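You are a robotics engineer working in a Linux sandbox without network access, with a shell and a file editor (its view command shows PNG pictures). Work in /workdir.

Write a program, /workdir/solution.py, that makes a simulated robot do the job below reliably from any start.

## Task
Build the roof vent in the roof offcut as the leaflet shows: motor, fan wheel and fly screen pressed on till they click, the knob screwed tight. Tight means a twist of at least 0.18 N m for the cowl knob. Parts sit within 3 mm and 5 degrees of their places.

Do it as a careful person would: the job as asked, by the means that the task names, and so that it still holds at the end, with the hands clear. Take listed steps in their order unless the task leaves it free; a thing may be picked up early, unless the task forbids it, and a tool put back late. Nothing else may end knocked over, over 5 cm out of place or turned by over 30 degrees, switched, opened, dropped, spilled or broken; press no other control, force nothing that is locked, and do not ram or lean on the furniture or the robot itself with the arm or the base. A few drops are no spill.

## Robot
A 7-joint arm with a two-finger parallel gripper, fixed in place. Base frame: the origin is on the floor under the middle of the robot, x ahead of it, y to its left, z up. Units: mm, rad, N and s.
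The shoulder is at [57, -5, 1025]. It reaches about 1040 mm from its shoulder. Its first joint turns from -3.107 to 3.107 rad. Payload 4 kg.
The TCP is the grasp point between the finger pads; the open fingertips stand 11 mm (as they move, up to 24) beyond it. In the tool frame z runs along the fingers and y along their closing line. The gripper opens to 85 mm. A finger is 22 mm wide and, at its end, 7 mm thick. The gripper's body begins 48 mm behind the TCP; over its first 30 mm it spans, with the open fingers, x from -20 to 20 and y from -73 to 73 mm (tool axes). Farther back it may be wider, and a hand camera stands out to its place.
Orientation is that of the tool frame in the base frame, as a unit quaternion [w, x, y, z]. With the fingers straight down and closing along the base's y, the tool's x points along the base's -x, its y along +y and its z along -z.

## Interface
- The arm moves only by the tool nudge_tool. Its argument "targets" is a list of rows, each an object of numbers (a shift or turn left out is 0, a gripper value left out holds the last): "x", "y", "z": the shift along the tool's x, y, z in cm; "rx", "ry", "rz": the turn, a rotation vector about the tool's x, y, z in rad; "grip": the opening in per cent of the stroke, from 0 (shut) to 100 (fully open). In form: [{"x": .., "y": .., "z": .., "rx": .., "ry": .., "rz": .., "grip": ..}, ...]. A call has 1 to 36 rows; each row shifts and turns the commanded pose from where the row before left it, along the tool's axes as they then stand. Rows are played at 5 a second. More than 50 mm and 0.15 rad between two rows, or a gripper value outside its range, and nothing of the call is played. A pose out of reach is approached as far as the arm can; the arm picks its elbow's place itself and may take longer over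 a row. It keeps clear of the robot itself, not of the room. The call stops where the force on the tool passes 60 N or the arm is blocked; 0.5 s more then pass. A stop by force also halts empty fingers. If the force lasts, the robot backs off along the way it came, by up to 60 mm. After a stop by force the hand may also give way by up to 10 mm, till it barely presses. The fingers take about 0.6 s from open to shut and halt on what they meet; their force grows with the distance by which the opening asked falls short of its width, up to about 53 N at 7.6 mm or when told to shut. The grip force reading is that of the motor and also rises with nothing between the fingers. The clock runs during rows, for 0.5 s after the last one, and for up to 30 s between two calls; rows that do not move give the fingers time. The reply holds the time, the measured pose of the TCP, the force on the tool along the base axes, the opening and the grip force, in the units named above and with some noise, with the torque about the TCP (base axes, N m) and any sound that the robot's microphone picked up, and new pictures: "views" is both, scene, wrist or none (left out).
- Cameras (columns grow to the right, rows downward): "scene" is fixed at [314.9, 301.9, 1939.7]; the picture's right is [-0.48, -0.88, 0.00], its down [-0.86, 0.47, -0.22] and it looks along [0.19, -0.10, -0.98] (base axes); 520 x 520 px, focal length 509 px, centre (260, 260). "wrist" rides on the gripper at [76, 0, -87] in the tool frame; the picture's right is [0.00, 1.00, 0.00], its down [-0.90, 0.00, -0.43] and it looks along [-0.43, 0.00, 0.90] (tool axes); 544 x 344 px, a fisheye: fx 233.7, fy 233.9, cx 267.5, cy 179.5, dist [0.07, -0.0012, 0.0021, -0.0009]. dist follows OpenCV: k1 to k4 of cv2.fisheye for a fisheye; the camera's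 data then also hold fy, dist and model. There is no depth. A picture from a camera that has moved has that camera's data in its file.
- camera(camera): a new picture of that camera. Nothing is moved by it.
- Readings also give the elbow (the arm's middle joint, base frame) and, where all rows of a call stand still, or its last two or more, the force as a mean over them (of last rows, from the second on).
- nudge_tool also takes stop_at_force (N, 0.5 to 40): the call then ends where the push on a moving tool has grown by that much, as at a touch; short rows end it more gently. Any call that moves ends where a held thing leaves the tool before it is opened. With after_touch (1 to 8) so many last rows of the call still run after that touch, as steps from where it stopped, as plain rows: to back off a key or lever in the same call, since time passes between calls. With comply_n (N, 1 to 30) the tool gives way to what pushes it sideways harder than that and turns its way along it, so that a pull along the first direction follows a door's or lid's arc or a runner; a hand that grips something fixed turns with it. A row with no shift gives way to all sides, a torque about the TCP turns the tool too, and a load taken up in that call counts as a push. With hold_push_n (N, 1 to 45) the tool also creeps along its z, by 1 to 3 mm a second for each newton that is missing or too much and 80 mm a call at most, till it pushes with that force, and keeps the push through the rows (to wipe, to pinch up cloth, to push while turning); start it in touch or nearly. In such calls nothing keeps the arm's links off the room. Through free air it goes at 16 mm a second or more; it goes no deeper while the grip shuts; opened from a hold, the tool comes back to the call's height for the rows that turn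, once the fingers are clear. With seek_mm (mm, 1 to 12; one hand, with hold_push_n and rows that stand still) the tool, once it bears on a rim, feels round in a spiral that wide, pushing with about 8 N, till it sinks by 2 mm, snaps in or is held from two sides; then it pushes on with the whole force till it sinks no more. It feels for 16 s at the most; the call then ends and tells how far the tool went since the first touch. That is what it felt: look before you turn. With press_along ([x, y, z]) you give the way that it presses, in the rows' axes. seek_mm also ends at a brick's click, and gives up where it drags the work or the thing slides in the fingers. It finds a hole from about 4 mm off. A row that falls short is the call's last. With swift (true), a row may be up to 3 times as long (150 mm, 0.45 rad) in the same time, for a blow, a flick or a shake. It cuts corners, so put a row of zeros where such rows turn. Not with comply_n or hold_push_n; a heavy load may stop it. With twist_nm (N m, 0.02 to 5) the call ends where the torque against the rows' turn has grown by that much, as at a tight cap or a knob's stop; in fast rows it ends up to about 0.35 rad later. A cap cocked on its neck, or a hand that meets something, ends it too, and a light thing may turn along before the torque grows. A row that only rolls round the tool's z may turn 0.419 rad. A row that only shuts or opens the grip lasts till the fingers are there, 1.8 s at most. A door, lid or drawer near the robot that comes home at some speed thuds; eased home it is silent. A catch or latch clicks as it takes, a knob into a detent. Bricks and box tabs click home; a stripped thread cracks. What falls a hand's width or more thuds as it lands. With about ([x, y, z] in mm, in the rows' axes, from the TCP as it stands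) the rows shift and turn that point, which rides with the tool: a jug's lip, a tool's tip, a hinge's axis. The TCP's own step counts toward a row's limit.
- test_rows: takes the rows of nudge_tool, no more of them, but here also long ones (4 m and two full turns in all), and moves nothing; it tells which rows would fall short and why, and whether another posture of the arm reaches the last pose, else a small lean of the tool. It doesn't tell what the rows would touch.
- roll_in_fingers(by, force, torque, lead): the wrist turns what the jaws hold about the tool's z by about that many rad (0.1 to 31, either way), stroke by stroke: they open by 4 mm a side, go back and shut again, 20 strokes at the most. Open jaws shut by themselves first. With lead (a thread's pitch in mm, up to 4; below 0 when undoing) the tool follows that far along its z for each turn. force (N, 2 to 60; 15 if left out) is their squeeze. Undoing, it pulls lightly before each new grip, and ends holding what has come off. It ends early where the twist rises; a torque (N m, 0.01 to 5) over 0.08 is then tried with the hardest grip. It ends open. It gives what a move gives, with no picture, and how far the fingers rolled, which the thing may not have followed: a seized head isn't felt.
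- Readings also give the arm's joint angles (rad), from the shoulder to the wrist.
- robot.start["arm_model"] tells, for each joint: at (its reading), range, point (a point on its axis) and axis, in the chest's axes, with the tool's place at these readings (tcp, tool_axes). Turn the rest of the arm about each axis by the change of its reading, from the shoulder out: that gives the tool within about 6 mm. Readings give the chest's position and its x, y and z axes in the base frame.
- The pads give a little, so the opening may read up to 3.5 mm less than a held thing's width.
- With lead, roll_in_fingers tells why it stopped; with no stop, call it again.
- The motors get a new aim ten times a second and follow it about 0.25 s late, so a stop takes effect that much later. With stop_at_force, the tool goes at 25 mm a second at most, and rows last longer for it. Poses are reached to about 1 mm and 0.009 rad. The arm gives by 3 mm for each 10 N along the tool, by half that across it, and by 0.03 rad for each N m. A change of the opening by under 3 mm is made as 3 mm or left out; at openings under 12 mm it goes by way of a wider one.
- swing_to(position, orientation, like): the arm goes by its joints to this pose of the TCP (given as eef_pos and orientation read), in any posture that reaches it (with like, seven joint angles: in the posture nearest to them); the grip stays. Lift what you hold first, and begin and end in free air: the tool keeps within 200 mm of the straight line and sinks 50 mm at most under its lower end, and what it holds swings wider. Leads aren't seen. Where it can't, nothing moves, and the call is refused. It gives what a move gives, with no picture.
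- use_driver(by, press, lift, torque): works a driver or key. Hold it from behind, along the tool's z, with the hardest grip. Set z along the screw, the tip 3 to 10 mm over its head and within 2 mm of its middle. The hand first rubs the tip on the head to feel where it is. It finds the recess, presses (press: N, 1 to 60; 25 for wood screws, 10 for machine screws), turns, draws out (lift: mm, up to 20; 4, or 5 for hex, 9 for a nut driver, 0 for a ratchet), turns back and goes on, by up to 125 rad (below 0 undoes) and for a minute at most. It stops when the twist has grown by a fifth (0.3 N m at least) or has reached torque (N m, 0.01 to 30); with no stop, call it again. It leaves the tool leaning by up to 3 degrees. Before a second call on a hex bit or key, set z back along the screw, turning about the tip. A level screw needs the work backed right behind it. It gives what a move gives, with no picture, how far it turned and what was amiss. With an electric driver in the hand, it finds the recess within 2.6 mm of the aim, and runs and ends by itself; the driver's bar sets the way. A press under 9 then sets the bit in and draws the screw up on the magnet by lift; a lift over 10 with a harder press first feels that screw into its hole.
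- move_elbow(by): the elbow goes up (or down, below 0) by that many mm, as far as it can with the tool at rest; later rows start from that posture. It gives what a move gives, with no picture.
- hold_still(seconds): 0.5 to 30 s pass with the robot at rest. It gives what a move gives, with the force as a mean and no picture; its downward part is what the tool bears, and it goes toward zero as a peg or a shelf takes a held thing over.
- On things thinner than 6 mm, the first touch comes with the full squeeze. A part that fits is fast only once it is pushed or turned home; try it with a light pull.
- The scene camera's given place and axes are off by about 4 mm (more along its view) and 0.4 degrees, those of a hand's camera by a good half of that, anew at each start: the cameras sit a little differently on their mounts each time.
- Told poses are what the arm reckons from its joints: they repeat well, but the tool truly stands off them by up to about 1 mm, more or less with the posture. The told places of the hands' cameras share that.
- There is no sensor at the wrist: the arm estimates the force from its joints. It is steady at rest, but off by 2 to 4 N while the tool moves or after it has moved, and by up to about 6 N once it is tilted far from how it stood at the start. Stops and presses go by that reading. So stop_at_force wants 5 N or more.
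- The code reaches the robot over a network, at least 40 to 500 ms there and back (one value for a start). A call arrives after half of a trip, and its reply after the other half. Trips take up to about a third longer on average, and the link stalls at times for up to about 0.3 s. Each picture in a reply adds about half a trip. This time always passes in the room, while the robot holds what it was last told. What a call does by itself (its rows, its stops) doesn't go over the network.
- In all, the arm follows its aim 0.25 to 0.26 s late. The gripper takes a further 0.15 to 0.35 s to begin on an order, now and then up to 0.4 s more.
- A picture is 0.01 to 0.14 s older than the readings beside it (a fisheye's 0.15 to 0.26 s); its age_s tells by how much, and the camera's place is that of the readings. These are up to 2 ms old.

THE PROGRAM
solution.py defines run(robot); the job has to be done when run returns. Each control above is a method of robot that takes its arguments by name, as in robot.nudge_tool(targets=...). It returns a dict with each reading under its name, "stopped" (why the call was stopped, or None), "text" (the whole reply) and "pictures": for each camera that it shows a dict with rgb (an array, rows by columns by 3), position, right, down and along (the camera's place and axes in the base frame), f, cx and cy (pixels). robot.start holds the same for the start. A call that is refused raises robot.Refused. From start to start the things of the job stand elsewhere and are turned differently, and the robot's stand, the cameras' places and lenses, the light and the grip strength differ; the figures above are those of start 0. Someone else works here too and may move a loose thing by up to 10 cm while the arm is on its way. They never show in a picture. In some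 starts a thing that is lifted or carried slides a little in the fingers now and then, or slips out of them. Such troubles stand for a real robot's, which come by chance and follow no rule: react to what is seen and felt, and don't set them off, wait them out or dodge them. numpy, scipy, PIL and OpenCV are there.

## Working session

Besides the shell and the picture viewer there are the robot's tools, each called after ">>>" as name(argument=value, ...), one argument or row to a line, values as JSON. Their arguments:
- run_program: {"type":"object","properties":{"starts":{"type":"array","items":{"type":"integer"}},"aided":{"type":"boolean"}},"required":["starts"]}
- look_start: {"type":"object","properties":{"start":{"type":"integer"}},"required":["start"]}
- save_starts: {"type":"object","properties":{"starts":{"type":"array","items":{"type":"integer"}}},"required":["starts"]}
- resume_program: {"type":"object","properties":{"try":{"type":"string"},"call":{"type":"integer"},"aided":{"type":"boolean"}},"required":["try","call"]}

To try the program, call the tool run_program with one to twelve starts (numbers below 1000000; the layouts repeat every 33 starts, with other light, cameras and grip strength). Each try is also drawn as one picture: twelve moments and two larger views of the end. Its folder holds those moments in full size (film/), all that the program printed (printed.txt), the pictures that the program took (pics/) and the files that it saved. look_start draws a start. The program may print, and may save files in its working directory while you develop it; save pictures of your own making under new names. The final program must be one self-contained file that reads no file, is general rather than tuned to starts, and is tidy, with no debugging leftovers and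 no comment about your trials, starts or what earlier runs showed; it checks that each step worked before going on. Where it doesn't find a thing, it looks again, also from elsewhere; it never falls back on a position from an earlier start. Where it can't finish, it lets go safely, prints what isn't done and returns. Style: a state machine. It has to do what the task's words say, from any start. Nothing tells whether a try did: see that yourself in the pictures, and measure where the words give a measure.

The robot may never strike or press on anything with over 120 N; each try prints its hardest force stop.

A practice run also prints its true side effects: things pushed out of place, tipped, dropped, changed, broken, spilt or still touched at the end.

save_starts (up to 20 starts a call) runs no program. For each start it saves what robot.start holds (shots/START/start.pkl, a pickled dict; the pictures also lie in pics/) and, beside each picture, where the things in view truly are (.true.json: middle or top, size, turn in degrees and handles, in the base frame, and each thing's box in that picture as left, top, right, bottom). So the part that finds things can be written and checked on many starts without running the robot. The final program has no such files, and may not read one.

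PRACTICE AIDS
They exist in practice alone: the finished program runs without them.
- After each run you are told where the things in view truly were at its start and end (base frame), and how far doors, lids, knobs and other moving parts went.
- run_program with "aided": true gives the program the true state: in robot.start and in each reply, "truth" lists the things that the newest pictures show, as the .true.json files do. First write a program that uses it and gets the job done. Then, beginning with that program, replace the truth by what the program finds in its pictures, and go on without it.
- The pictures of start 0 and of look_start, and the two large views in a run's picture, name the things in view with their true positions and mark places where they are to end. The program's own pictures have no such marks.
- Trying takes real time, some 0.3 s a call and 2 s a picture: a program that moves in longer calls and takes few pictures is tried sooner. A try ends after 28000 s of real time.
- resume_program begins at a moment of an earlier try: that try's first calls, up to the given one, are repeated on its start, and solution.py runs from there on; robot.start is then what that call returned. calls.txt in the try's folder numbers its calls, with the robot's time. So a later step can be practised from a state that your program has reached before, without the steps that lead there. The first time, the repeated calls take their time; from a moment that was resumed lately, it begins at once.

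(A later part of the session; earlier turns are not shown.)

```bash
cd /workdir; cat src/b_models.py
```

```text
# ---------------------------------------------------------------- models

class Ring:
    """An upright tube or disc, round or four-sided.

    `edges` names the edges that the cameras can rely on: T and B are the outer top and bottom
    edges, t and b the inner ones, S the flanks. They count where they lie on the outline;
    those in `creases` also show where they lie between two visible faces.
    """

    def __init__(self, outer, bottom, top, inner=0.0, sided=False, longer=0.0, edges='TBS', creases=''):
        self.outer, self.inner, self.bottom, self.top = outer, inner, bottom, top
        self.sided, self.longer, self.edges, self.creases = sided, longer, edges, creases

    def holds(self, points, margin):
        x, y, z = np.abs(points[..., 0]), np.abs(points[..., 1]), points[..., 2]
        outer = np.maximum(x, y - self.longer) if self.sided else np.hypot(x, y)
        inside = (outer < self.outer + margin) & (z > self.bottom - margin) & (z < self.top + margin)
        if self.inner:
            inside &= (np.maximum(x, y) if self.sided else outer) > self.inner - margin
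        return inside

    def outline(self, eye):
        """Points and tangents of the edges that show from `eye`."""
        for name in self.edges.replace('S', ''):
            outer, top = name.isupper(), name in 'Tt'
            size, z = self.outer if outer else self.inner, self.top if top else self.bottom
            if self.sided:
                points = square(size, z, 14, self.longer * outer, 0.85)
                normals = np.repeat([X, Y, -X, -Y], 14, axis=0)
            else:
                points = circle(size, z, int(np.clip(size * 2.5, 10, 64)))
                normals = unit(points * (1, 1, 0))
            wall_shows = ((eye - points) * normals).sum(1) * (1 if outer else -1) > 0
            face_shows = (eye[2] > z) == top
            shows = (wall_shows | face_shows) if name in self.creases else (wall_shows != face_shows)
            yield points[shows], np.cross(Z, normals[shows])
        distance = math.hypot(eye[0], eye[1])
        if 'S' in self.edges and distance > self.outer:
            for side in (-1, 1):
                foot = self.outer * heading(math.atan2(eye[1], eye[0]) + side * math.acos(self.outer / distance))
                count = max(2, int((self.top - self.bottom) / 3))
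                yield line(foot + Z * (self.bottom + 1.5), foot + Z * (self.top - 1.5), count), np.tile(Z, (count, 1))

    def skin(self, step=22):
        rings = [(self.outer, self.top)] + [(size, self.bottom) for size in np.arange(self.outer, self.inner, -step)]
        return np.concatenate([square(size, z, 154 // step, self.longer, 1) if self.sided
                               else circle(size, z, int(5.5 * size / step) + 5) for size, z in rings])


class Block:
    """A box between two corners; `slope` shears it along x as z rises."""

    def __init__(self, low, high, slope=0.0):
        self.low, self.high, self.slope = np.minimum(low, high), np.maximum(low, high), slope

    def holds(self, points, margin):
        points = points - self.slope * points[..., 2:] * X
        return ((points > self.low - margin) & (points < self.high + margin)).all(-1)

    def outline(self, eye):
        return ()

    def skin(self):
        counts = np.maximum(2, np.ceil((self.high - self.low) / 22).astype(int) + 1)
        grid = np.array(list(itertools.product(*map(range, counts))))
        grid = grid[((grid == 0) | (grid == counts - 1)).sum(1) >= 2]
        points = self.low + grid * (self.high - self.low) / (counts - 1)
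        return points + self.slope * points[:, 2:] * X


class Shape:
    """A thing made of solids.

    `wires` are further edges, each from one point to another. `marks` are groups of points with
    the colour class to be seen there. `period` is the turn after which it looks the same again
    (0 for a round thing), and `rest` its pose as it lies on the bench.
    """

    def __init__(self, name, solids, wires=(), marks=(), period=0.0, rest=np.eye(4)):
        self.name, self.solids, self.marks, self.period, self.rest = name, solids, marks, period, rest
        self.wires = []
        for a, b in wires:
            points = line(a, b, int(np.clip(math.dist(a, b) / 5, 2, 14)) + 2)[1:-1]
            self.wires.append((points, np.tile(unit(np.subtract(b, a)), (len(points), 1))))
        self.skin = np.concatenate([solid.skin() for solid in solids])
        self.radius = np.linalg.norm(self.skin, axis=1).max()

    def holds(self, pose, points, margin):
        local = apply(inverse(pose), points)
        inside = np.zeros(local.shape[:-1], bool)
        near = (local * local).sum(-1) < (self.radius + 2 * abs(margin)) ** 2
        for solid in self.solids if near.any() else ():
            inside[near] |= solid.holds(local[near], margin)
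        return inside

    def outline(self, pose, eye):
        """Points and tangents, in the thing's own frame, of the edges that show from `eye`."""
        local = apply(inverse(pose), eye)
        pieces = [piece for solid in self.solids for piece in solid.outline(local)] + self.wires
        return np.concatenate([piece[0] for piece in pieces]), np.concatenate([piece[1] for piece in pieces])


def blade_wires():
    corners = [(12, -5.2, 4.4), (42.75, -11.2, 2.3), (45.75, 0, 6.2), (42.75, 11.2, 10.1), (12, 5.2, 8.0)]
    for blade in range(6):
        turned = apply(upright(0, 0, 0, blade * math.pi / 3), corners)
        yield from zip(turned, turned[1:])


def on_side(radius, middle):
    """The rest pose of a cylinder that lies with its axis along x."""
    return frame((-middle, 0, radius), turn(Y * math.pi / 2))


@functools.lru_cache(maxsize=None)
def hand_shape(gap):
    """The gripper at an opening, with its camera and the wrist, in the tool frame."""
    tip, half = fingertip(gap), gap / 2
    solids = [Block((-20, -64 - gap / 9, -92), (20, 64 + gap / 9, tip - 62)),
              Block((-38, -43, -150), (38, 43, -78)),
              Block((20, -18, -105), (93, 18, -68)),
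              Block((-44, -44, -340), (44, 44, -150)),
              Block((44, -45, -190), (85, 45, -140))]
    for side in (-1, 1):
        solids += [Block((-11, side * half, tip - 14), (11, side * (half + 7.5), tip)),
                   Block((-11, side * half, tip - 37), (11, side * (half + 12), tip - 14)),
                   Block((-15, side * half, tip - 48), (15, side * (half + 24), tip - 37)),
                   Block((-20, side * min(half, 14), tip - 62), (20, side * (half + 42 - gap / 8), tip - 48))]
    return Shape('hand', solids)


def fingertip(gap):
    """How far the fingertips stand beyond the TCP at an opening."""
    return 24 - 0.91 * (57.15 - math.sqrt(57.15 ** 2 - (gap / 2 - 4.5) ** 2))


QUARTER = math.pi / 2
OFFCUT_TOP = 40.0
OFFCUT = Shape(
    'roof offcut', [Ring(100, 0, OFFCUT_TOP, 55.5, True, 10, edges='Tt', creases='Tt')], period=math.pi,
    marks=[('plate', np.r_[square(68, 40), square(90, 40, longer=10)]), ('dim', square(35, 36)),
           ('not plate', square(114, 40, longer=10))])
LEAFLET = Shape(
    'leaflet', [Block((0, -210, 0), (200, 210, 265), slope=0.56)], period=2 * math.pi,
    wires=[((0, -210, 1), (0, 210, 1)), ((149, -210, 265), (149, 210, 265)),
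           ((0, -210, 1), (149, -210, 265)), ((0, 210, 1), (149, 210, 265))],
    marks=[('paper', line((8, -195, 15), (8, 195, 15), 12)),
           ('paper', np.r_[line((11, -198, 20), (135, -198, 240), 5), line((11, 198, 20), (135, 198, 240), 5)]),
           ('not paper', line((-12, -195, 0), (-12, 195, 0), 12)),
           ('not paper', np.r_[line((11, -226, 20), (135, -226, 240), 5), line((11, 226, 20), (135, 226, 240), 5)])])
SEAL = Shape(
    'square seal', [Ring(68.8, 0.3, 7.5, 55.8, True, edges='TBtb')], period=QUARTER,
    marks=[('dark', square(62.5, 5, 5)), ('wood', square(42, 0)), ('wood', square(82, 3))])
BODY = Shape(
    'vent body', [Ring(72.3, 16.3, 19.3, 50, True, edges='TB'), Ring(54, 19, 51.7, 49.8, edges='Tt', creases='t'),
                  Ring(54, 0, 16.3, 50, True, edges=''), Ring(18.3, 3, 18.5, 14.5, edges='T', creases='T')],
    period=QUARTER,
    marks=[('white', square(66, 19, 4, span=0.9)), ('wood', square(90, 12)), ('not white', circle(33, 30))])
MOTOR_SOLIDS = [Ring(13.5, 0, 6.8, creases='T'), Ring(13.4, 6.8, 29.5, edges='T', creases='T'),
                Ring(4.9, 29.5, 31.5, edges='T', creases='T'), Ring(1.9, 31.5, 42, edges='S')]
MOTOR = Shape(
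    'fan motor', MOTOR_SOLIDS,
    marks=[('metal', circle(9, 30, 8)), ('wood', circle(40, 12))])
MOTOR_ON_SIDE = Shape(
    'fan motor', MOTOR_SOLIDS, period=2 * math.pi, rest=on_side(14, 15),
    marks=[('dark', line((-12, -8, 24), (-12, 8, 24), 3)),
           ('metal', np.r_[line((0, -6, 26), (0, 6, 26), 3), line((9, -6, 26), (9, 6, 26), 3)]),
           ('wood', circle(33, 12))])
WHEEL = Shape(
    'fan wheel', [Ring(10.5, 0, 22, edges=''), Ring(45.5, 2, 10, edges='')], blade_wires(), period=math.pi / 3,
    marks=[('blue', np.r_[circle(5, 18, 3), circle(22, 7, 6), circle(36, 7, 6)]), ('wood', circle(58, 5))])
WHEEL_FLIPPED = Shape(
    'fan wheel', WHEEL.solids, blade_wires(), period=math.pi / 3, rest=frame(Z * 22, DOWN),
    marks=[('blue', np.r_[circle(5, 20, 3), circle(22, 15, 6), circle(36, 15, 6)]), ('wood', circle(58, 12))])
SCREEN = Shape(
    'fly screen', [Ring(58, 0, 29, 54.5, edges='T', creases='T'), Ring(55, 26, 29, edges=''),
                   Ring(12, 29, 43, edges=''), Ring(3, 43, 72, edges='S')],
    marks=[('grey', np.r_[circle(26, 29, 8), circle(50, 29)]), ('wood', circle(76, 14))])
COWL = Shape(
    'vent cowl', [Ring(82, 0, 2, 74, edges='TB'), Ring(75, 3, 8, 64, edges=''), Ring(66, 9, 15, 55, edges=''),
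                  Ring(58, 16, 20, edges=''), Ring(14, 20, 41, 3.3, edges='t', creases='t')],
    marks=[('white', np.r_[circle(30, 24, 8), circle(52, 20, 8)]), ('white', circle(73, 8)), ('wood', circle(96, 2))])
KNOB_SOLIDS = [Ring(9, 0, 5.3, edges=''), Ring(15.9, 5.3, 17.8), Ring(10, 17.8, 18.5, edges='')]
KNOB = Shape(
    'cowl knob', KNOB_SOLIDS,
    marks=[('glossy black', np.r_[circle(4, 12, 3), circle(11, 12, 8)]), ('wood', circle(31, 8))])
KNOB_ON_SIDE = Shape(
    'cowl knob', KNOB_SOLIDS, period=2 * math.pi, rest=on_side(16, 11),
    marks=[('glossy black', np.r_[line((0, -10, 26), (0, 10, 26), 5), circle(3, 16, 4)]), ('wood', circle(29, 14))])
KNOB_FLIPPED = Shape(
    'cowl knob', [Ring(9, 0, 5.3, 3, edges='b', creases='b')] + KNOB_SOLIDS[1:], rest=frame(Z * 18.5, DOWN),
    marks=[('glossy black', circle(11, 14, 8)), ('wood', circle(31, 8))])

# How a part is held: on a wall `radius` from its axis (0: across the axis), from height `low` to `high`.
# The fingers come at it opened by `slack` more than its `width` there.
Hold = collections.namedtuple('Hold', 'radius low high width slack leans')
# Heights of a part's foot over the bench: `clear` of its mate, lying `loose` on it, and `home`.
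# `press` is the opening at which the fingertips push it home, and the height on it where they bear.
# `on_side` and `flipped` are the other ways in which it may lie.
Part = collections.namedtuple('Part', 'shape hold clear loose home press on_side flipped', defaults=(None,) * 3)
SLIGHT_LEANS = (0.0, 0.15, 0.3, 0.45)
PARTS = [
    Part(SEAL, Hold(62.3, 1.2, 8, 13, 20, (0.0, 0.15, 0.3, 0.5)), 46, 40, 40),
    Part(BODY, Hold(51, 26, 52, 6, 22, (0.0, 0.2, 0.35, 0.5, 0.65, 0.8, 0.95)), 48, 32, 32),
    Part(MOTOR, Hold(0, 16, 30, 28, 13, SLIGHT_LEANS), 51, 38, 37, (13, 30), MOTOR_ON_SIDE),
    Part(WHEEL, Hold(0, 11.5, 22, 22, 16, SLIGHT_LEANS), 79, 71.5, 69.5, (0, 22), None, WHEEL_FLIPPED),
    Part(SCREEN, Hold(0, 31, 43, 24, 20, SLIGHT_LEANS), 85, 77, 76, (34, 29)),
    Part(COWL, Hold(0, 29, 41, 28, 20, SLIGHT_LEANS + (0.6,)), 124, 96, 96),
    Part(KNOB, Hold(0, 3, 18, 32, 13, SLIGHT_LEANS), 148, 143, 137, None, KNOB_ON_SIDE, KNOB_FLIPPED),
]
```

```bash
cd /workdir; cat src/c_vision.py
```

```text
# ---------------------------------------------------------------- vision

Sighting = collections.namedtuple('Sighting', 'pose support count')     # support: the share of `count` edge points seen
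CELL = 3.0
GRID_X, GRID_Y = np.arange(-150, 1250, CELL), np.arange(-800, 1100, CELL)


def sample(image, pixels, outside=0.0):
    """The image at pixel positions of any layout."""
    flat = pixels.reshape(-1, 2).astype(np.float32)
    padded = np.resize(flat, (len(flat) // 512 + 1, 512, 2))
    values = cv2.remap(image, padded, None, cv2.INTER_LINEAR, borderValue=(outside,) * 3)
    return values.reshape(-1, *image.shape[2:])[:len(flat)].reshape(pixels.shape[:-1] + image.shape[2:])


class View:
    """One picture with its camera. `cover` lists the (shape, pose) pairs that may hide things in it."""

    def __init__(self, picture, cover=(), mount=np.eye(4)):
        self.picture, self.cover = picture, list(cover)
        self.told = frame(picture['position'], np.array([picture[key] for key in ('right', 'down', 'along')]).T)
        self.camera = self.told @ mount
        self.image = cv2.GaussianBlur(picture['rgb'].astype(np.float32), (0, 0), 0.6)
        self.log = np.log(self.image + 8)
        self.height, self.width = self.image.shape[:2]
        self.classes, self.layers = None, {}

    @property
    def eye(self):
        return self.camera[:3, 3]

    def project(self, points, camera=None):
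        lens = self.picture
        local = apply(inverse(self.camera if camera is None else camera), points)
        if lens.get('model') != 'fisheye':
            return local[..., :2] / np.maximum(local[..., 2:], 1) * lens['f'] + (lens['cx'] - 0.5, lens['cy'] - 0.5)
        off_axis = np.hypot(local[..., 0], local[..., 1]) + 1e-9
        angle = np.minimum(np.arctan2(off_axis, local[..., 2]), 1.6)
        scale = angle * np.polyval([*lens['dist'][::-1], 1], angle * angle) / off_axis
        return local[..., :2] * scale[..., None] * (lens['f'], lens['fy']) + (lens['cx'], lens['cy'])

    def in_picture(self, pixels):
        u, v = pixels[..., 0], pixels[..., 1]
        inside = (u > 4) & (v > 4) & (u < self.width - 5) & (v < self.height - 5)
        if self.picture.get('model') == 'fisheye':
            inside &= np.hypot(u - self.picture['cx'], v - self.picture['cy']) < 0.48 * self.width
        return inside

    def shows(self, points, own=()):
        """Which points are in the picture and hidden neither by the cover nor by the things in `own`."""
        shown = self.in_picture(self.project(points))
        lengths = np.linalg.norm(self.eye - points, axis=1)[:, None]
        steps = np.hstack([np.minimum(np.arange(2, 130, 2.0), lengths - 45),
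                           np.maximum(lengths - np.arange(45, 150, 3.0), 2)])
        rays = points[:, None] + unit(self.eye - points)[:, None] * steps[..., None]
        for things, margin in ((self.cover, 1.5), (own, -0.4)):
            for shape, pose in things:
                shown &= ~shape.holds(pose, rays, margin).any(1)
        return shown

    def colour(self, name):
        """How well each pixel fits a colour class, from 0 to 1. Colours are taken relative to the wood."""
        if self.classes is None:
            light, cool = self.log.mean(2), self.log[..., 2] - self.log[..., 0]
            lit = cool[light > np.percentile(light, 30)]
            warm = lit[lit < np.percentile(lit, 85) - 0.18]
            cool = cool - (np.median(warm) if warm.size else lit.min())
            weight = (np.abs(cool) < 0.12) * (light > 3.8) + np.float32(1e-4)
            small = [cv2.GaussianBlur(a[::4, ::4], (0, 0), 10) for a in (weight * light, weight)]
            light = light - cv2.resize(small[0] / small[1], light.shape[::-1])
            neutral, dark, blue = ramp(cool, 0.17, 0.32), ramp(-light, 0.3, 0.65), ramp(cool, 0.72, 1.0)
            grey = neutral * ramp(light, -1.0, -0.6) * ramp(-light, -0.4, -0.15) * (1 - blue)
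            self.classes = {
                'wood': (1 - neutral) * ramp(light, -0.9, -0.5), 'dark': dark * (1 - blue), 'blue': blue,
                'metal': neutral * (1 - dark) * (1 - blue), 'white': neutral * ramp(light, 0.0, 0.22) * (1 - blue),
                'grey': grey, 'glossy black': np.maximum(dark * ramp(cool, 0.05, 0.25) * (1 - blue), 0.6 * grey),
                'paper': neutral * ramp(light, -0.25, 0.05) * (1 - blue),
                'plate': ramp(cool, 0.3, 0.5) * ramp(light, -0.4, -0.1), 'dim': ramp(-light, -0.05, 0.35)}
        return 1 - self.classes[name[4:]] if name.startswith('not ') else self.classes[name]

    def layer(self, name, z):
        """A colour class as seen from above, on the level plane at height z."""
        z = round(z / 4) * 4
        if z not in self.layers:
            pixels = self.project(np.dstack([*np.meshgrid(GRID_X, GRID_Y), np.full((len(GRID_Y), len(GRID_X)), z)]))
            pixels[~self.in_picture(pixels)] = -9
            self.layers[z] = pixels.astype(np.float32)
        if (name, z) not in self.layers:
            self.layers[name, z] = cv2.remap(self.colour(name), self.layers[z], None, cv2.INTER_LINEAR, borderValue=0.3)
        return self.layers[name, z]

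    def grain(self):
        """The direction of the edges, as the cosine and sine of twice their normal's angle, weighed by contrast."""
        if 'grain' not in self.layers:
            log = np.log(self.image + 20)
            du, dv = (cv2.Sobel(log, -1, *order, scale=1 / 8) for order in ((1, 0), (0, 1)))
            uu, vv, uv = (du * du).sum(2), (dv * dv).sum(2), (du * dv).sum(2)
            field = np.dstack([uu - vv, 2 * uv]) / (uu + vv + 0.05 ** 2)[..., None]
            self.layers['grain'] = cv2.GaussianBlur(field, (0, 0), 1.0)
        return self.layers['grain']

    def edges(self, shape, pose):
        """The thing's visible edge points (own frame), their pixels and their normals in the picture."""
        points, tangents = shape.outline(pose, self.eye)
        solid = [(shape, pose)] if not shape.wires else []
        shown = self.shows(apply(pose, points), solid)
        points, tangents = points[shown], tangents[shown]
        pixels = self.project(apply(pose, points))
        along = unit(self.project(apply(pose, points + 0.3 * tangents)) - pixels)
        return points, pixels, along[:, ::-1] * (1, -1)

    def nearest_edges(self, pixels, normals, width):
        """For each pixel the offset along its normal to the likeliest edge, and whether there is one."""
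        steps = np.arange(-width - 1, width + 1.01, 0.5)
        along = normals[:, ::-1] * (-1, 1)
        strip = pixels[:, None, None] + normals[:, None, None] * steps[:, None, None] \
            + along[:, None, None] * np.array([-1.0, 0, 1])[:, None]
        profile = sample(self.image, strip).mean(2)
        slope = np.linalg.norm(profile[:, 2:] - profile[:, :-2], axis=2)
        left, middle, right = slope[:, :-2], slope[:, 1:-1], slope[:, 2:]
        merit = np.where((middle >= right) & (middle > left), middle * np.exp(-(steps[2:-2] / width) ** 2), 0)
        best = np.arange(len(pixels)), merit.argmax(1)
        curve = np.minimum(left[best] - 2 * middle[best] + right[best], -1e-6)
        offsets = steps[2:-2][best[1]] + np.clip(0.25 * (left[best] - right[best]) / curve, -0.5, 0.5)
        return offsets, merit[best] > np.clip(profile.mean((1, 2)) / 20, 2, 4)


def yaws_of(shape, step):
    return np.arange(0, shape.period, step) if shape.period else [0.0]


def colour_peaks(view, shape, level, count=3):
    """The places on a level where the colours fit the thing best: (score, pose), the best first."""
    size = max(np.abs(points[:, :2]).max() for _, points in shape.marks)
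    pad = int(size * 1.5 / CELL) + 1
    rows, columns = len(GRID_Y) - 2 * pad, len(GRID_X) - 2 * pad
    best, best_yaw = np.zeros((2, rows, columns), np.float32)
    for yaw in yaws_of(shape, min(0.45, 11 / size)):
        score = np.ones_like(best)
        for name, points in shape.marks:
            total = np.zeros_like(best)
            for x, y, z in apply(upright(0, 0, level, yaw), points):
                row, column = pad + round(y / CELL), pad + round(x / CELL)
                total += view.layer(name, z)[row:row + rows, column:column + columns]
            score *= (total / len(points)) ** (2 if name == 'wood' else 1)
        best_yaw[score > best] = yaw
        best = np.maximum(best, score)
    best, peaks = cv2.GaussianBlur(best, (0, 0), 1), []
    for _ in range(count):
        row, column = np.unravel_index(best.argmax(), best.shape)
        pose = upright(GRID_X[pad + column], GRID_Y[pad + row], level, best_yaw[row, column])
        peaks.append((float(best[row, column]), pose @ shape.rest))
        cv2.circle(best, (int(column), int(row)), int(size / CELL), 0, -1)
    return peaks


def colour_fit(view, shape, pose):
    """How well the colours on the thing itself fit it at this pose, from 0 to 1."""
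    score = 1.0
    for name, points in shape.marks:
        if name != 'wood':
            pixels = view.project(apply(pose @ inverse(shape.rest), points))
            score *= sample(view.colour(name), pixels, 0.3).mean()
    return score


def edge_scores(view, shape, pose, shifts):
    """How well the thing's edges agree with the picture when it is moved by each of the shifts."""
    points, _, normals = view.edges(shape, pose)
    if len(points) < 8:
        return np.zeros(len(shifts))
    doubled = np.c_[normals[:, 0] ** 2 - normals[:, 1] ** 2, 2 * normals[:, 0] * normals[:, 1]]
    return (sample(view.grain(), view.project(apply(pose, points) + shifts[:, None])) * doubled).sum(2).mean(1)


def best_match(view, shape, poses, shifts, by_colour=False):
    """Of the poses, each moved by any of the shifts, the one whose edges agree best with the picture."""
    best = 0, poses[0]
    for pose in poses:
        scores = edge_scores(view, shape, pose, shifts)
        moved = shifted(pose, shifts[scores.argmax()])
        score = scores.max() * (0.3 + colour_fit(view, shape, moved) if by_colour else 1)
        if score > best[0]:
            best = score, moved
    return best[1]


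def shifts_in(first, second, reach, step):
    steps = np.arange(-reach, reach + 0.1, step)
    return np.array([a * first + b * second for a in steps for b in steps])


def turned_about(pivot, axis, angles, pose):
    return [pivot @ frame(rotation=turn(axis * angle)) @ inverse(pivot) @ pose for angle in angles]


def fit(views, shape, pose, spread, about=None, mount_spread=(0,) * 6, widths=(5, 4, 3, 2, 2, 1.5)):
    """Fits a thing's edges to the pictures.

    `spread` is how far the pose may be off: three shifts and three turns along the axes of the
    frame `about`. With `mount_spread` the views' common camera mount is fitted too, and changed.
    """
    about = frame(pose[:3, 3]) if about is None else about
    spread = np.r_[spread, mount_spread].astype(float)
    free, start, cameras = np.flatnonzero(spread), inverse(about) @ pose, [view.camera for view in views]

    def unpack(values):
        step = np.zeros(12)
        step[free] = values * spread[free]
        return about @ frame(step[:3], turn(step[3:6])) @ start, frame(step[6:9], turn(step[9:]))

    def misses(values, found):
        moved, mount = unpack(values)
        return np.concatenate([((view.project(apply(moved, points), camera @ mount) - pixels) * normals).sum(1)
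                               for view, camera, (points, pixels, normals) in zip(views, cameras, found)])

    values = np.zeros(len(free))
    for width in widths:
        found, count = [], 0
        for view in views:
            points, pixels, normals = view.edges(shape, pose)
            offsets, seen = view.nearest_edges(pixels, normals, width)
            found.append((points[seen], (pixels + normals * offsets[:, None])[seen], normals[seen]))
            count += len(points)
        if count < 8:
            return Sighting(pose, 0.0, 0)
        for _ in range(4):
            miss = misses(values, found)
            slopes = np.array([misses(values + 1e-3 * step, found) - miss for step in np.eye(len(free))]).T / 1e-3
            weights = 1.5 / (1 + (miss / (0.3 * width)) ** 2)
            values -= np.linalg.solve((slopes.T * weights) @ slopes + np.eye(len(free)),
                                      (slopes.T * weights) @ miss + values)
        pose, mount = unpack(values)
        for view, camera in zip(views, cameras):
            view.camera = camera @ mount
    return Sighting(pose, float((np.abs(misses(values, found)) < 1).sum() / count), count)


def sight(view, shape, guess, reach=12, turn_by=None, z_spread=0.0):
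    """Finds a resting thing near a guess; `turn_by` limits the search for its yaw."""
    step = 2.5 / shape.radius + 0.02
    yaws = yaws_of(shape, step) if turn_by is None or not shape.period else np.arange(-turn_by, turn_by + 0.01, step)
    poses = turned_about(frame((guess @ inverse(shape.rest))[:3, 3]), Z, yaws, guess)
    ray = view.eye - guess[:3, 3]
    shifts = np.concatenate([shifts_in(X, Y, reach, 2.0) + ray * rise / ray[2]
                             for rise in np.linspace(-z_spread, z_spread, 9 if z_spread else 1)])
    spread = 5, 5, z_spread, 0, 0, 0.15 * bool(shape.period)
    sightings = [fit([view], shape, best_match(view, shape, group, shifts, by_colour=True), spread, widths=(3, 2, 2, 1.5))
                 for group in np.array_split(poses, 1 + len(poses) // 20)]
    return max(sightings, key=lambda found: found.support * (0.3 + colour_fit(view, shape, found.pose)))


def plainest(shape, first, *others):
    """The first sighting, unless another fits the picture better by more than it departs from that one."""
    def merit(other):
        change = inverse(first.pose) @ other.pose
        return other.support - 5 / max(shape.radius, 42) - 0.4 * tilt_of(change) - 0.006 * np.linalg.norm(change[:3, 3])

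    best = max(others, key=merit)
    return best if merit(best) > first.support else first


def sight_in_hand(view, shape, tool, guess):
    """Finds the held part, which can slide and swing between the pads."""
    pads, spin = tool @ frame(Z * 16), 0.08 * bool(shape.period)
    kept = fit([view], shape, guess, (1, 0.7, 0, 0, 0, spin), pads, widths=(3, 2, 1.5))
    if kept.support > 0.87:
        return kept
    poses = turned_about(pads, Y, np.arange(-0.3, 0.31, 0.04), guess)
    if shape is WHEEL:      # its round hub can also spin there
        poses += turned_about(guess, Z, np.arange(-0.52, 0.52, 0.04), guess)
    far = best_match(view, shape, poses, shifts_in(tool[:3, 0], tool[:3, 2], 10.5, 1.5))
    slid = [fit([view], shape, pose, (2.5, 0.7, 2.5, 0.03, 0.05, spin), pads, widths=(4, 3, 2, 2, 1.5))
            for pose in (guess, far)]
    return plainest(shape, kept, *slid)


def shows_bore(view, pose):
    """Whether the knob that stands at `pose` has its dark bore on top."""
    top, light = apply(pose, Z * 9.25) + Z * 9.25, view.log.mean(2)
    return max(np.percentile(sample(light, view.project(top + shift + circle(5.5, 0))), 25)
               - sample(light, view.project(top + shift + circle(1.2, 0))).mean() for shift in shifts_in(X, Y, 2, 1)) > 0.3


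def resting_places(shape, ground, middle, reach):
    """The ways in which a fallen thing may lie near `middle`: pairs of a pose and the shifts that go with it.

    `ground` gives the heights of what is there, for any points. The thing lies as low as it can.
    """
    points = apply(shape.rest, np.concatenate([solid.skin(9) for solid in shape.solids]))
    centre = Z * np.median(points[:, 2])
    size, pad = int(reach / CELL), int(shape.radius / CELL) + 8
    steps = np.arange(-size - pad, size + pad + 1) * CELL
    grid = np.dstack(np.meshgrid(steps, steps)) + middle[:2]
    heights, inner = ground(grid), slice(pad, -pad)
    rolls = abs(shape.rest[2, 2]) < 0.5
    tilts = [0 * Z] + [heading(QUARTER + side) * tilt for tilt in np.arange(0.12, 0.9, 0.12)
                       for side in np.linspace(0, 2 * math.pi, 2 if rolls else int(8 + 16 * tilt), endpoint=False)]
    for yaw in yaws_of(shape, 0.2):
        poses = [frame(rotation=turn(Z * yaw) @ turn(tilt)) @ frame(-centre) for tilt in tilts]
        rests = np.full((len(poses), 2 * size + 1, 2 * size + 1), -np.inf, np.float32)
        for pose, rest in zip(poses, rests):
            for x, y, z in apply(pose, points).tolist():
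                row, column = pad + round(y / CELL), pad + round(x / CELL)
                np.maximum(rest, heights[row:row + len(rest), column:column + len(rest)] - z, out=rest)
        for pose, rest, low in zip(poses, rests, rests < rests.min(0) + 0.035 * shape.radius):
            if low.any():
                yield pose @ shape.rest, np.c_[grid[inner, inner][low], rest[low]]


def stands_out(view, shape, pose, shifts):
    """How well the thing's own colours fit at each shift, and differ from those round it."""
    def pixels(points):
        return view.project(apply(pose @ inverse(shape.rest), points) + shifts[:, None])

    score = 1
    for name, points in shape.marks:
        if name != 'wood':
            score = score * sample(view.colour(name), pixels(points), 0.3).mean(1)
    around = sample(view.log, pixels(np.concatenate([points for name, points in shape.marks if name == 'wood'])))
    own = np.median(sample(view.log, pixels(shape.marks[0][1])), 1, keepdims=True)
    light = (around - own).mean(2, keepdims=True)
    return score * ramp(np.abs(light[..., 0]) / 3 + np.linalg.norm(around - own - light, axis=2), 0.04, 0.16).mean(1)


def locate(views, shape, places):
    """The sightings of a fallen thing at the likeliest of its resting places, with their scores."""
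    def mean(measure, pose, shifts):
        return sum(measure(view, shape, pose, shifts) for view in views) / len(views)

    seeds = []
    for pose, shifts in places:
        scores = mean(stands_out, pose, shifts)
        for _ in range(3):
            best = scores.argmax()
            near = np.linalg.norm(shifts - shifts[best], axis=1) < 12
            seeds.append((scores[best], shifted(pose, shifts[best]), shifts[near] - shifts[best]))
            scores[near] = 0
    matches = []
    for _, pose, shifts in sorted(seeds, key=lambda seed: -seed[0])[:40]:
        scores = mean(edge_scores, pose, shifts) * mean(stands_out, pose, shifts)
        matches.append((scores.max(), shifted(pose, shifts[scores.argmax()])))
    for _, pose in sorted(matches, key=lambda match: -match[0])[:8]:
        found = fit(views, shape, pose, (4, 4, 4, 0.08, 0.08, 0.1 * bool(shape.period)), widths=(7, 5, 4, 3, 2, 1.5))
        shown = found.count / sum(len(shape.outline(found.pose, view.eye)[0]) for view in views)
        plain = mean(stands_out, found.pose, np.zeros((1, 3)))[0] * min(1, shown / 0.7)
        afloat = (apply(found.pose, shape.skin) - apply(pose, shape.skin))[:, 2].mean() / (8 + 0.1 * shape.radius)
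        yield found.support * plain ** 0.3 / (1 + afloat ** 2), found
```

```bash
cd /workdir; cat dev/wrap.py dev/inject.py dev/build.sh dev/lib.py dev/ed.py; ls runs | tail -15
```

```text
# ======================================================================== development wrapper
import pickle as _pk, time as _tm, traceback as _tb
np.set_printoptions(precision=2, suppress=True, linewidth=200)
_SKIP = ('t:', 'eef', 'orient', 'force:', 'wrist_t', 'finger_gap', 'gripper_f', 'joint', 'elbow', 'chest')
_G = dict(n=0, truth={}, job=None, state='', calls=0, t=0)
_run = run
import builtins as _bi
_LOG = []
def print(*a):
    s = ' '.join(map(str, a))
    if not _LOG: _LOG.append(open('log.txt', 'a'))
    _LOG[0].write(s + '\n'); _LOG[0].flush()
    if s.startswith(('Not done', 'The vent', 'END', 'Traceback')): _bi.print(s)

def _td(t):
    t = t['things'] if isinstance(t, dict) else t
    return {x['name']: x for x in t or []}

class _Robot:
    def __init__(s, r): s._r = r; s.start = r.start; s.Refused = r.Refused
    def __getattr__(s, name):
        f = getattr(s._r, name)
        def call(**kw):
            _G['calls'] += 1
            try: d = f(**kw)
            except s.Refused as e: print('      REFUSED', name, str(e)[:300]); raise
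            x = [l[:220] for l in d['text'].split('\n') if l and not l.startswith(_SKIP)]
            _G['t'] = d.get('t', _G['t'])
            if name == 'camera':
                _G['n'] += 1; _G['truth'] = _td(d.get('truth')); j = _G['job']
                p = d['pictures'][kw['camera']]; p = dict(p, rgb=None, png=cv2.imencode('.png', p['rgb'])[1])
                _pk.dump(dict(pic=p, pose=j.arm.pose, gap=j.arm.gap, mount=j.arm.mount, truth=_G['truth'], level=j.planner.level, state=_G['state'],
                              part=j.part.shape.name if j.part else None, held=j.arm.held[1] if j.arm.held else None,
                              things={k: v[1] for k, v in j.things.items()}, lost_at=j.lost_at), open(f"v{_G['n']:03d}.pkl", 'wb'))
                print(f"      [{_G['calls']}] picture v{_G['n']:03d} {kw['camera']}")
            else:
                o = {k: v for k, v in kw.items() if k not in ('targets', 'position', 'orientation', 'like', 'press_along')}
                r = kw.get('targets', [])
                print(f"      [{_G['calls']}] t{d['t']:.0f} {name[:5]} {len(r) or ''}{' g%.0f' % (r[0]['grip'] * .85) if r and 'grip' in r[0] else ''} {o or ''} p{d['eef_pos']} F{d['force']}{' T%.2f' % d['wrist_torque'][2] if _G['state'] in ('screw', 'tighten') else ''} gap {d['finger_gap']} q{np.round(d['joint angles'], 1).tolist()}", d['stopped'] or '', x or '')
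            return d
        return call

def _cmp(shape, pose):
    t = _G['truth'].get(shape.name)
    c = apply(pose, Z * shape.skin[:, 2].max() / 2)
    s = f"c{c.round(1)} yaw {math.degrees(yaw_of(pose @ inverse(shape.rest))):.1f} tilt {math.degrees(tilt_of(pose)):.1f}"
    return s + (f" | true {t['centre']} yaw {t.get('yaw')} tilt {t.get('tilt')} err {(c - t['centre']).round(1)}" if t else '')

_fit = fit
def fit(views, shape, *a, **k):
    f = _fit(views, shape, *a, **k)
    if _G['state'] not in ('survey', 'search', 'locate'): print(f"    fit {shape.name} sup {f.support:.2f}/{f.count}", _cmp(shape, f.pose))
    return f

_NAMED = {k: v for k, v in list(globals().items()) if isinstance(v, Shape)}
def _enc(o):
    if isinstance(o, Shape): return ('shape!', next(k for k, v in _NAMED.items() if v is o))
    if isinstance(o, Part): return ('part!', PARTS.index(o))
    if isinstance(o, np.ndarray): return ('array!', o.tolist())
    if isinstance(o, np.generic): return o.item()
    if isinstance(o, dict): return {k: _enc(v) for k, v in o.items()}
    if isinstance(o, (list, tuple, set)): return (tuple if isinstance(o, tuple) else type(o))(_enc(v) for v in o)
    return o
def _dec(o):
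    if isinstance(o, tuple) and len(o) == 2 and isinstance(o[0], str) and o[0].endswith('!'):
        return {'shape!': lambda v: _NAMED[v], 'part!': lambda v: PARTS[v], 'array!': np.array}[o[0]](o[1])
    if isinstance(o, dict): return {k: _dec(v) for k, v in o.items()}
    if isinstance(o, (list, tuple, set)): return type(o)(_dec(v) for v in o)
    return o
def _snap(j, name):
    skip = ('robot', 'planner', 'arm')
    return dict(state=name, calls=_G['calls'], **{tag: _enc({k: v for k, v in vars(o).items() if k not in skip and not (o is j and k == 'things')})
                             for tag, o in (('job', j), ('arm', j.arm), ('planner', j.planner))})
def _resume(robot, snap, start):
    robot.start = dict(robot.start, **start)
    j = Job(robot)
    for tag, o in (('job', j), ('arm', j.arm), ('planner', j.planner)): vars(o).update({k: v for k, v in _dec(snap[tag]).items() if k in vars(o)})
    j.things = j.planner.things; _G['calls'] = snap['calls']
    c = j.arm.clicks; h = j.arm.held; j.arm.held = None; j.arm.note(robot.start); j.arm.clicks = c; j.arm.held = h
    Job.unwind, keep = (lambda self: (setattr(Job, 'unwind', keep), State[snap['state'].upper()])[1]), Job.unwind
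    return j

def _state(name):
    f = getattr(Job, name)
    def g(self):
        _G['job'] = self; _G['state'] = name
        print(f"== {name} {self.part.shape.name if self.part else ''} t{_G['t']:.0f} call {_G['calls']}"); t0 = _tm.process_time()
        _pk.dump(_snap(self, name), open(f"s{_G['calls']:04d}_{name}.pkl", 'wb'))
        r = f(self)
        if name == 'survey':
            for sh, p in self.things.values(): print('    thing', sh.name, _cmp(sh, p))
        if name in ('search', 'locate'):
            th = self.things.get(self.part.shape.name); t = _G['truth'].get(self.part.shape.name)
            print('FOUND', f"v{_G['n']:03d}", r.name, _cmp(*th) if th else f'nothing | true {t and (t["centre"], t["tilt"])}')
        if name == 'calibrate': print('    mount', self.arm.mount[:3, 3], turn_of(self.arm.mount[:3, :3]) * 1000, 'level', self.planner.level)
        if name == 'approach' and r is State.REACH:
            for tag, T in (('pick', self.things[self.part.shape.name][1] @ self.grasp_plan), ('put', self.target @ self.grasp_plan)):
                print(f"    plan {tag} {T[:3, 3].round(0)} lean {math.pi - tilt_of(T):.2f} span {self.planner.span(T):.0f} q{self.planner.posture(T)[0].round(1)}")
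        print(f"    cpu {_tm.process_time() - t0:.1f}")
        return r
    setattr(Job, name, g)
for _s in State:
    if _s is not State.DONE: _state(_s.name.lower())

def run(robot):
    try: _run(_Robot(robot))
    except Exception: print(_tb.format_exc())
    print('END t', _G['t'], 'calls', _G['calls'], 'pictures', _G['n'])

# practice only: lets parts fall on the way
import random as _rnd, os as _os
_R = _rnd.Random(); _DONE = set(); _ARM = {}
_P = {'square seal': .4, 'vent body': .4, 'fan motor': .6, 'fan wheel': .5, 'fly screen': .5, 'vent cowl': .5, 'cowl knob': .9}
_play = Arm.play
def _drop_play(self, rows, **o):
    if self.held and _G['state'] in ('carry', 'align') and not o and len(rows) > 3:
        name = self.held[0].name; job = _G['job']
        if name not in _DONE and (job.on_offcut(job.target) or _R.random() < .25):
            if name not in _ARM: _ARM[name] = 'none' if _R.random() > _P[name] else 'align' if _R.random() < .1 else 'carry'
            if _ARM[name] == _G['state']:
                _DONE.add(name); n = len(rows) - 3; k = min(n - 1, 30, int(n * _R.uniform(.05, 1)))
                rows = [dict(r) for r in rows[:k + 3]]; rows[max(k - 1, 0)]['grip'] = (self.gap + 5) / .85
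                print(f'INJECT {name} at row {k} of {n}')
                held, self.held = self.held, None
                _play(self, rows); _play(self, [{'grip': 0.0}]); self.held = held
                raise Dropped
    return _play(self, rows, **o)
Arm.play = _drop_play
#!/bin/bash
cd /workdir; cat src/[a-z]_*.py > solution.py; [ "$1" = final ] || cat dev/wrap.py $1 >> solution.py; python3 -c "import solution" && wc -l solution.py
import glob,pickle,json,time,sys
for _f in sorted(glob.glob('/workdir/src/[a-z]_*.py')): exec(compile(open(_f).read(),_f,'exec'),globals())
np.set_printoptions(precision=2,suppress=True,linewidth=200)
SH=dict(seal=SEAL,body=BODY,motor=MOTOR_ON_SIDE,wheel=WHEEL,screen=SCREEN,cowl=COWL,knob=KNOB,offcut=OFFCUT,leaflet=LEAFLET)
def tdict(t):
    t=t['things'] if isinstance(t,dict) else t
    return {x['name'].split()[-1]:x for x in t or []}
def qR(q): return Rotation.from_quat([q[1],q[2],q[3],q[0]]).as_matrix()
def overlay(view,items,s=3,crop=None,text=''):
    im=cv2.resize(view.picture['rgb'][:,:,::-1],None,fx=s,fy=s,interpolation=cv2.INTER_CUBIC)
    for sh,pose in items:
        pts,px,n=view.edges(sh,pose)
        if len(px)==0: continue
        off,ok=view.nearest_edges(px,n,1.5)
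        for u,o,k in zip(px,off,ok):
            cv2.circle(im,(int((u[0]+.5)*s*16-8),int((u[1]+.5)*s*16-8)),16,(0,255,0) if k and abs(o)<1 else (0,0,255),-1,cv2.LINE_AA,4)
    if crop: im=im[int(crop[1]*s):int(crop[3]*s),int(crop[0]*s):int(crop[2]*s)].copy()
    cv2.putText(im,text,(4,14),0,0.5,(0,255,255),1)
    return im
def tile(ims,cols,out='/tmp/a.png'):
    H=max(i.shape[0] for i in ims);W=max(i.shape[1] for i in ims); cols=min(cols,len(ims))
    M=np.zeros((H*((len(ims)+cols-1)//cols),W*cols,3),np.uint8)
    for k,i in enumerate(ims): M[k//cols*H:k//cols*H+i.shape[0],k%cols*W:k%cols*W+i.shape[1]]=i
    cv2.imwrite(out,M)
SHAPES={s.name:s for s in (SEAL,BODY,MOTOR,WHEEL,SCREEN,COWL,KNOB,OFFCUT,LEAFLET)}
def load(path):
    d=pickle.load(open(path,'rb')); p=d['pic']; p['rgb']=cv2.imdecode(p['png'],1)
    d['view']=View(p,[(hand_shape(round(d['gap'])),d['pose'])],d['mount']) if p.get('model')=='fisheye' else View(p)
    return d
def crop_at(view,pt,half):
    u,v=view.project(np.asarray(pt,float)); u=np.clip(u,half,view.width-half); v=np.clip(v,half,view.height-half); return (int(u-half),int(v-half),int(u+half),int(v+half))
def case_setup(c):
    views=[]
    for d in c['ds']:
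        p=dict(d['pic']); p['rgb']=cv2.imdecode(p['png'],1); views.append(View(p,[(hand_shape(round(d['gap'])),d['pose'])],d['mount']))
    d=c['ds'][0]; pl=Planner(pickle.load(open('/workdir/shots/0/start.pkl','rb'))); pl.level=d['level']
    pl.things={k:(MOTOR_ON_SIDE if k=='fan motor' and tilt_of(p)>1 else SHAPES[k],p) for k,p in d['things'].items() if k!=c['part']}
    for v in views: v.cover+=pl.things.values()
    part=next(p for p in PARTS if p.shape.name==c['part'])
    return views,pl,part,d['lost_at']
def centre_of(shape,pose): return apply(pose,Z*shape.skin[:,2].max()/2)
def sub(path, a, b, n=1):
    s=open(path).read(); assert s.count(a)>=1,(path,a); open(path,'w').write(s.replace(a,b,n))
def method(path, name, text, indent='    '):
    """replace a def (up to the next def/class/comment line of same or lower indent)"""
    import re
    s=open(path).read(); i=s.index(f'\n{indent}def {name}(')+1
    m=re.search(r'\n\n+(?=( {0,%d})(def |class |# --|@))'%len(indent), s[i:]); j=i+m.start() if m else len(s.rstrip('\n'))
    open(path,'w').write(s[:i]+text.strip('\n')+s[j:])
G,M,V,P,A,J=['/workdir/src/'+n for n in ('a_geometry.py','b_models.py','c_vision.py','d_planning.py','e_arm.py','f_job.py')]
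035_start231
035_start232
035_start233
036_start234
036_start235
036_start236
036_start237
036_start238
036_start239
036_start240
036_start241
036_start242
036_start243
036_start244
036_start245
```

```bash
cd /workdir; cat dev/log.sh dev/resume.py dev/show.py; dev/log.sh 036_start244 '^==|fell short|INJECT|swing|REFUSED' 120 200 | tail -90
```

```text
#!/bin/bash
# log.sh run from-pattern lines
sed -n "/$2/,\$p" /workdir/runs/$1/log.txt | grep -v '    cpu\|picture v' | sed "s/stopped in row \([0-9]*\): the force on the tool changed.*/TOUCH \1/; s/'mean force: [^']*',\? \?//; s/\[\]$//; s/^ *//" | cut -c1-${4:-200} | head -${3:-60}
"""resume.py RUN:CALL ... [extra.py] : builds solution.py to go on from the state entered after that call"""
import sys,glob,pickle,subprocess
snaps=[]; extra=''
for a in sys.argv[1:]:
    if a.endswith('.py'): extra=open(a).read(); continue
    run,call,*st=a.split(':')
    fs=sorted(glob.glob(f'/workdir/runs/{run}/s{int(call):04d}_{(st+[""])[0]}*.pkl'),key=lambda f:'next_part' not in f); print(fs)
    snaps.append(pickle.load(open(fs[0],'rb')))
s0=pickle.load(open('/workdir/shots/0/start.pkl','rb'))
start={'arm_model':{k:(v.tolist() if hasattr(v,'tolist') else v) for k,v in s0['arm_model'].items()}}
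open('/tmp/res.py','w').write(f'''
inf = math.inf
_SNAPS = {snaps!r}
_START = {start!r}
def _run(robot):
    _resume(robot, min(_SNAPS, key=lambda s: math.dist(_dec(s['arm'])['pose'][:3, 3], robot.start['eef_pos'])), _START).run()
'''+extra)
subprocess.run(['/workdir/dev/build.sh','/tmp/res.py'])
"""show.py cols scale run:n[:part,part] ... : overlays of believed poses"""
exec(open('/workdir/dev/lib.py').read())
ims=[]
for a in sys.argv[3:]:
    run,n,*r=a.split(':'); d=load(f'/workdir/runs/{run}/v{int(n):03d}.pkl'); v=d['view']
    names=[k for k in d['things'] if r and any(x in k for x in r[0].split(','))]
    items=[(MOTOR_ON_SIDE if k=='fan motor' and tilt_of(d['things'][k])>1 else SHAPES[k],d['pose']@d['held'] if k==d['part'] and d['held'] is not None else d['things'][k]) for k in names]
    ims.append(overlay(v,items,float(sys.argv[2]),text=f"{a} {d['state']} {d['part']}"))
tile(ims,int(sys.argv[1]))
```

```bash
cd /workdir; grep -n '^==\|fell short\|INJECT\|swing\|REFUSED' runs/036_start244/log.txt | cut -c1-160 | sed -n '1,200p' | awk 'NR>20' | head -110
```

```text
154:== approach vent body t181 call 77
162:== locate vent body t188 call 80
172:== next_part vent body t206 call 87
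174:== approach square seal t206 call 87
182:== next_part square seal t222 call 90
184:== approach vent body t222 call 90
193:== reach vent body t228 call 93
203:== grasp vent body t238 call 99
212:== carry vent body t244 call 103
215:== align vent body t249 call 104
227:== set_down vent body t257 call 110
232:== inspect vent body t263 call 113
240:== next_part vent body t268 call 116
242:== approach fan motor t268 call 116
256:== reach fan motor t273 call 119
266:== grasp fan motor t284 call 125
276:== carry fan motor t291 call 130
277:INJECT fan motor at row 17 of 18
281:== slipped fan motor t299 call 132
285:== locate fan motor t302 call 134
293:fan motor: the arm fell short
294:== recover fan motor t323 call 141
298:== unwind fan motor t326 call 143
301:== search fan motor t327 call 144
309:== locate fan motor t335 call 149
312:fan motor: the arm fell short
313:== recover fan motor t343 call 151
317:== unwind fan motor t345 call 153
320:== search fan motor t346 call 154
328:== locate fan motor t354 call 159
335:fan motor: the arm fell short
336:== recover fan motor t371 call 165
340:== unwind fan motor t373 call 167
343:== search fan motor t374 call 168
351:== locate fan motor t383 call 173
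358:fan motor: the arm fell short
359:== recover fan motor t399 call 179
363:== unwind fan motor t401 call 181
366:== search fan motor t402 call 182
374:== locate fan motor t411 call 187
377:fan motor: the arm fell short
378:== recover fan motor t419 call 189
382:== unwind fan motor t421 call 191
385:== search fan motor t422 call 192
393:== locate fan motor t430 call 197
400:fan motor: the arm fell short
401:== recover fan motor t446 call 203
405:== unwind fan motor t448 call 205
408:== search fan motor t449 call 206
416:== locate fan motor t458 call 211
423:fan motor: the arm fell short
424:== recover fan motor t474 call 217
428:== unwind fan motor t476 call 219
431:== search fan motor t477 call 220
439:== locate fan motor t486 call 225
442:fan motor: the arm fell short
443:== recover fan motor t494 call 227
447:== unwind fan motor t496 call 229
450:== search fan motor t497 call 230
458:== locate fan motor t505 call 235
461:fan motor: the arm fell short
462:== recover fan motor t513 call 237
466:== unwind fan motor t515 call 239
469:== search fan motor t516 call 240
477:== locate fan motor t524 call 245
484:fan motor: the arm fell short
485:== recover fan motor t540 call 251
489:== unwind fan motor t542 call 253
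492:== search fan motor t543 call 254
500:== locate fan motor t552 call 259
503:fan motor: the arm fell short
504:== recover fan motor t560 call 261
508:== unwind fan motor t562 call 263
511:== search fan motor t563 call 264
519:== locate fan motor t571 call 269
526:fan motor: the arm fell short
527:== recover fan motor t588 call 275
531:== unwind fan motor t590 call 277
534:== search fan motor t591 call 278
542:== locate fan motor t600 call 283
549:fan motor: the arm fell short
550:== recover fan motor t616 call 289
554:== unwind fan motor t618 call 291
557:== search fan motor t619 call 292
565:== locate fan motor t628 call 297
572:fan motor: the arm fell short
573:== recover fan motor t644 call 303
577:== unwind fan motor t646 call 305
580:== search fan motor t647 call 306
588:== locate fan motor t656 call 311
595:fan motor: the arm fell short
596:== give_up fan motor t672 call 317
599:Not done (the arm fell short): fan motor, fan wheel, fly screen, vent cowl, cowl knob.
```

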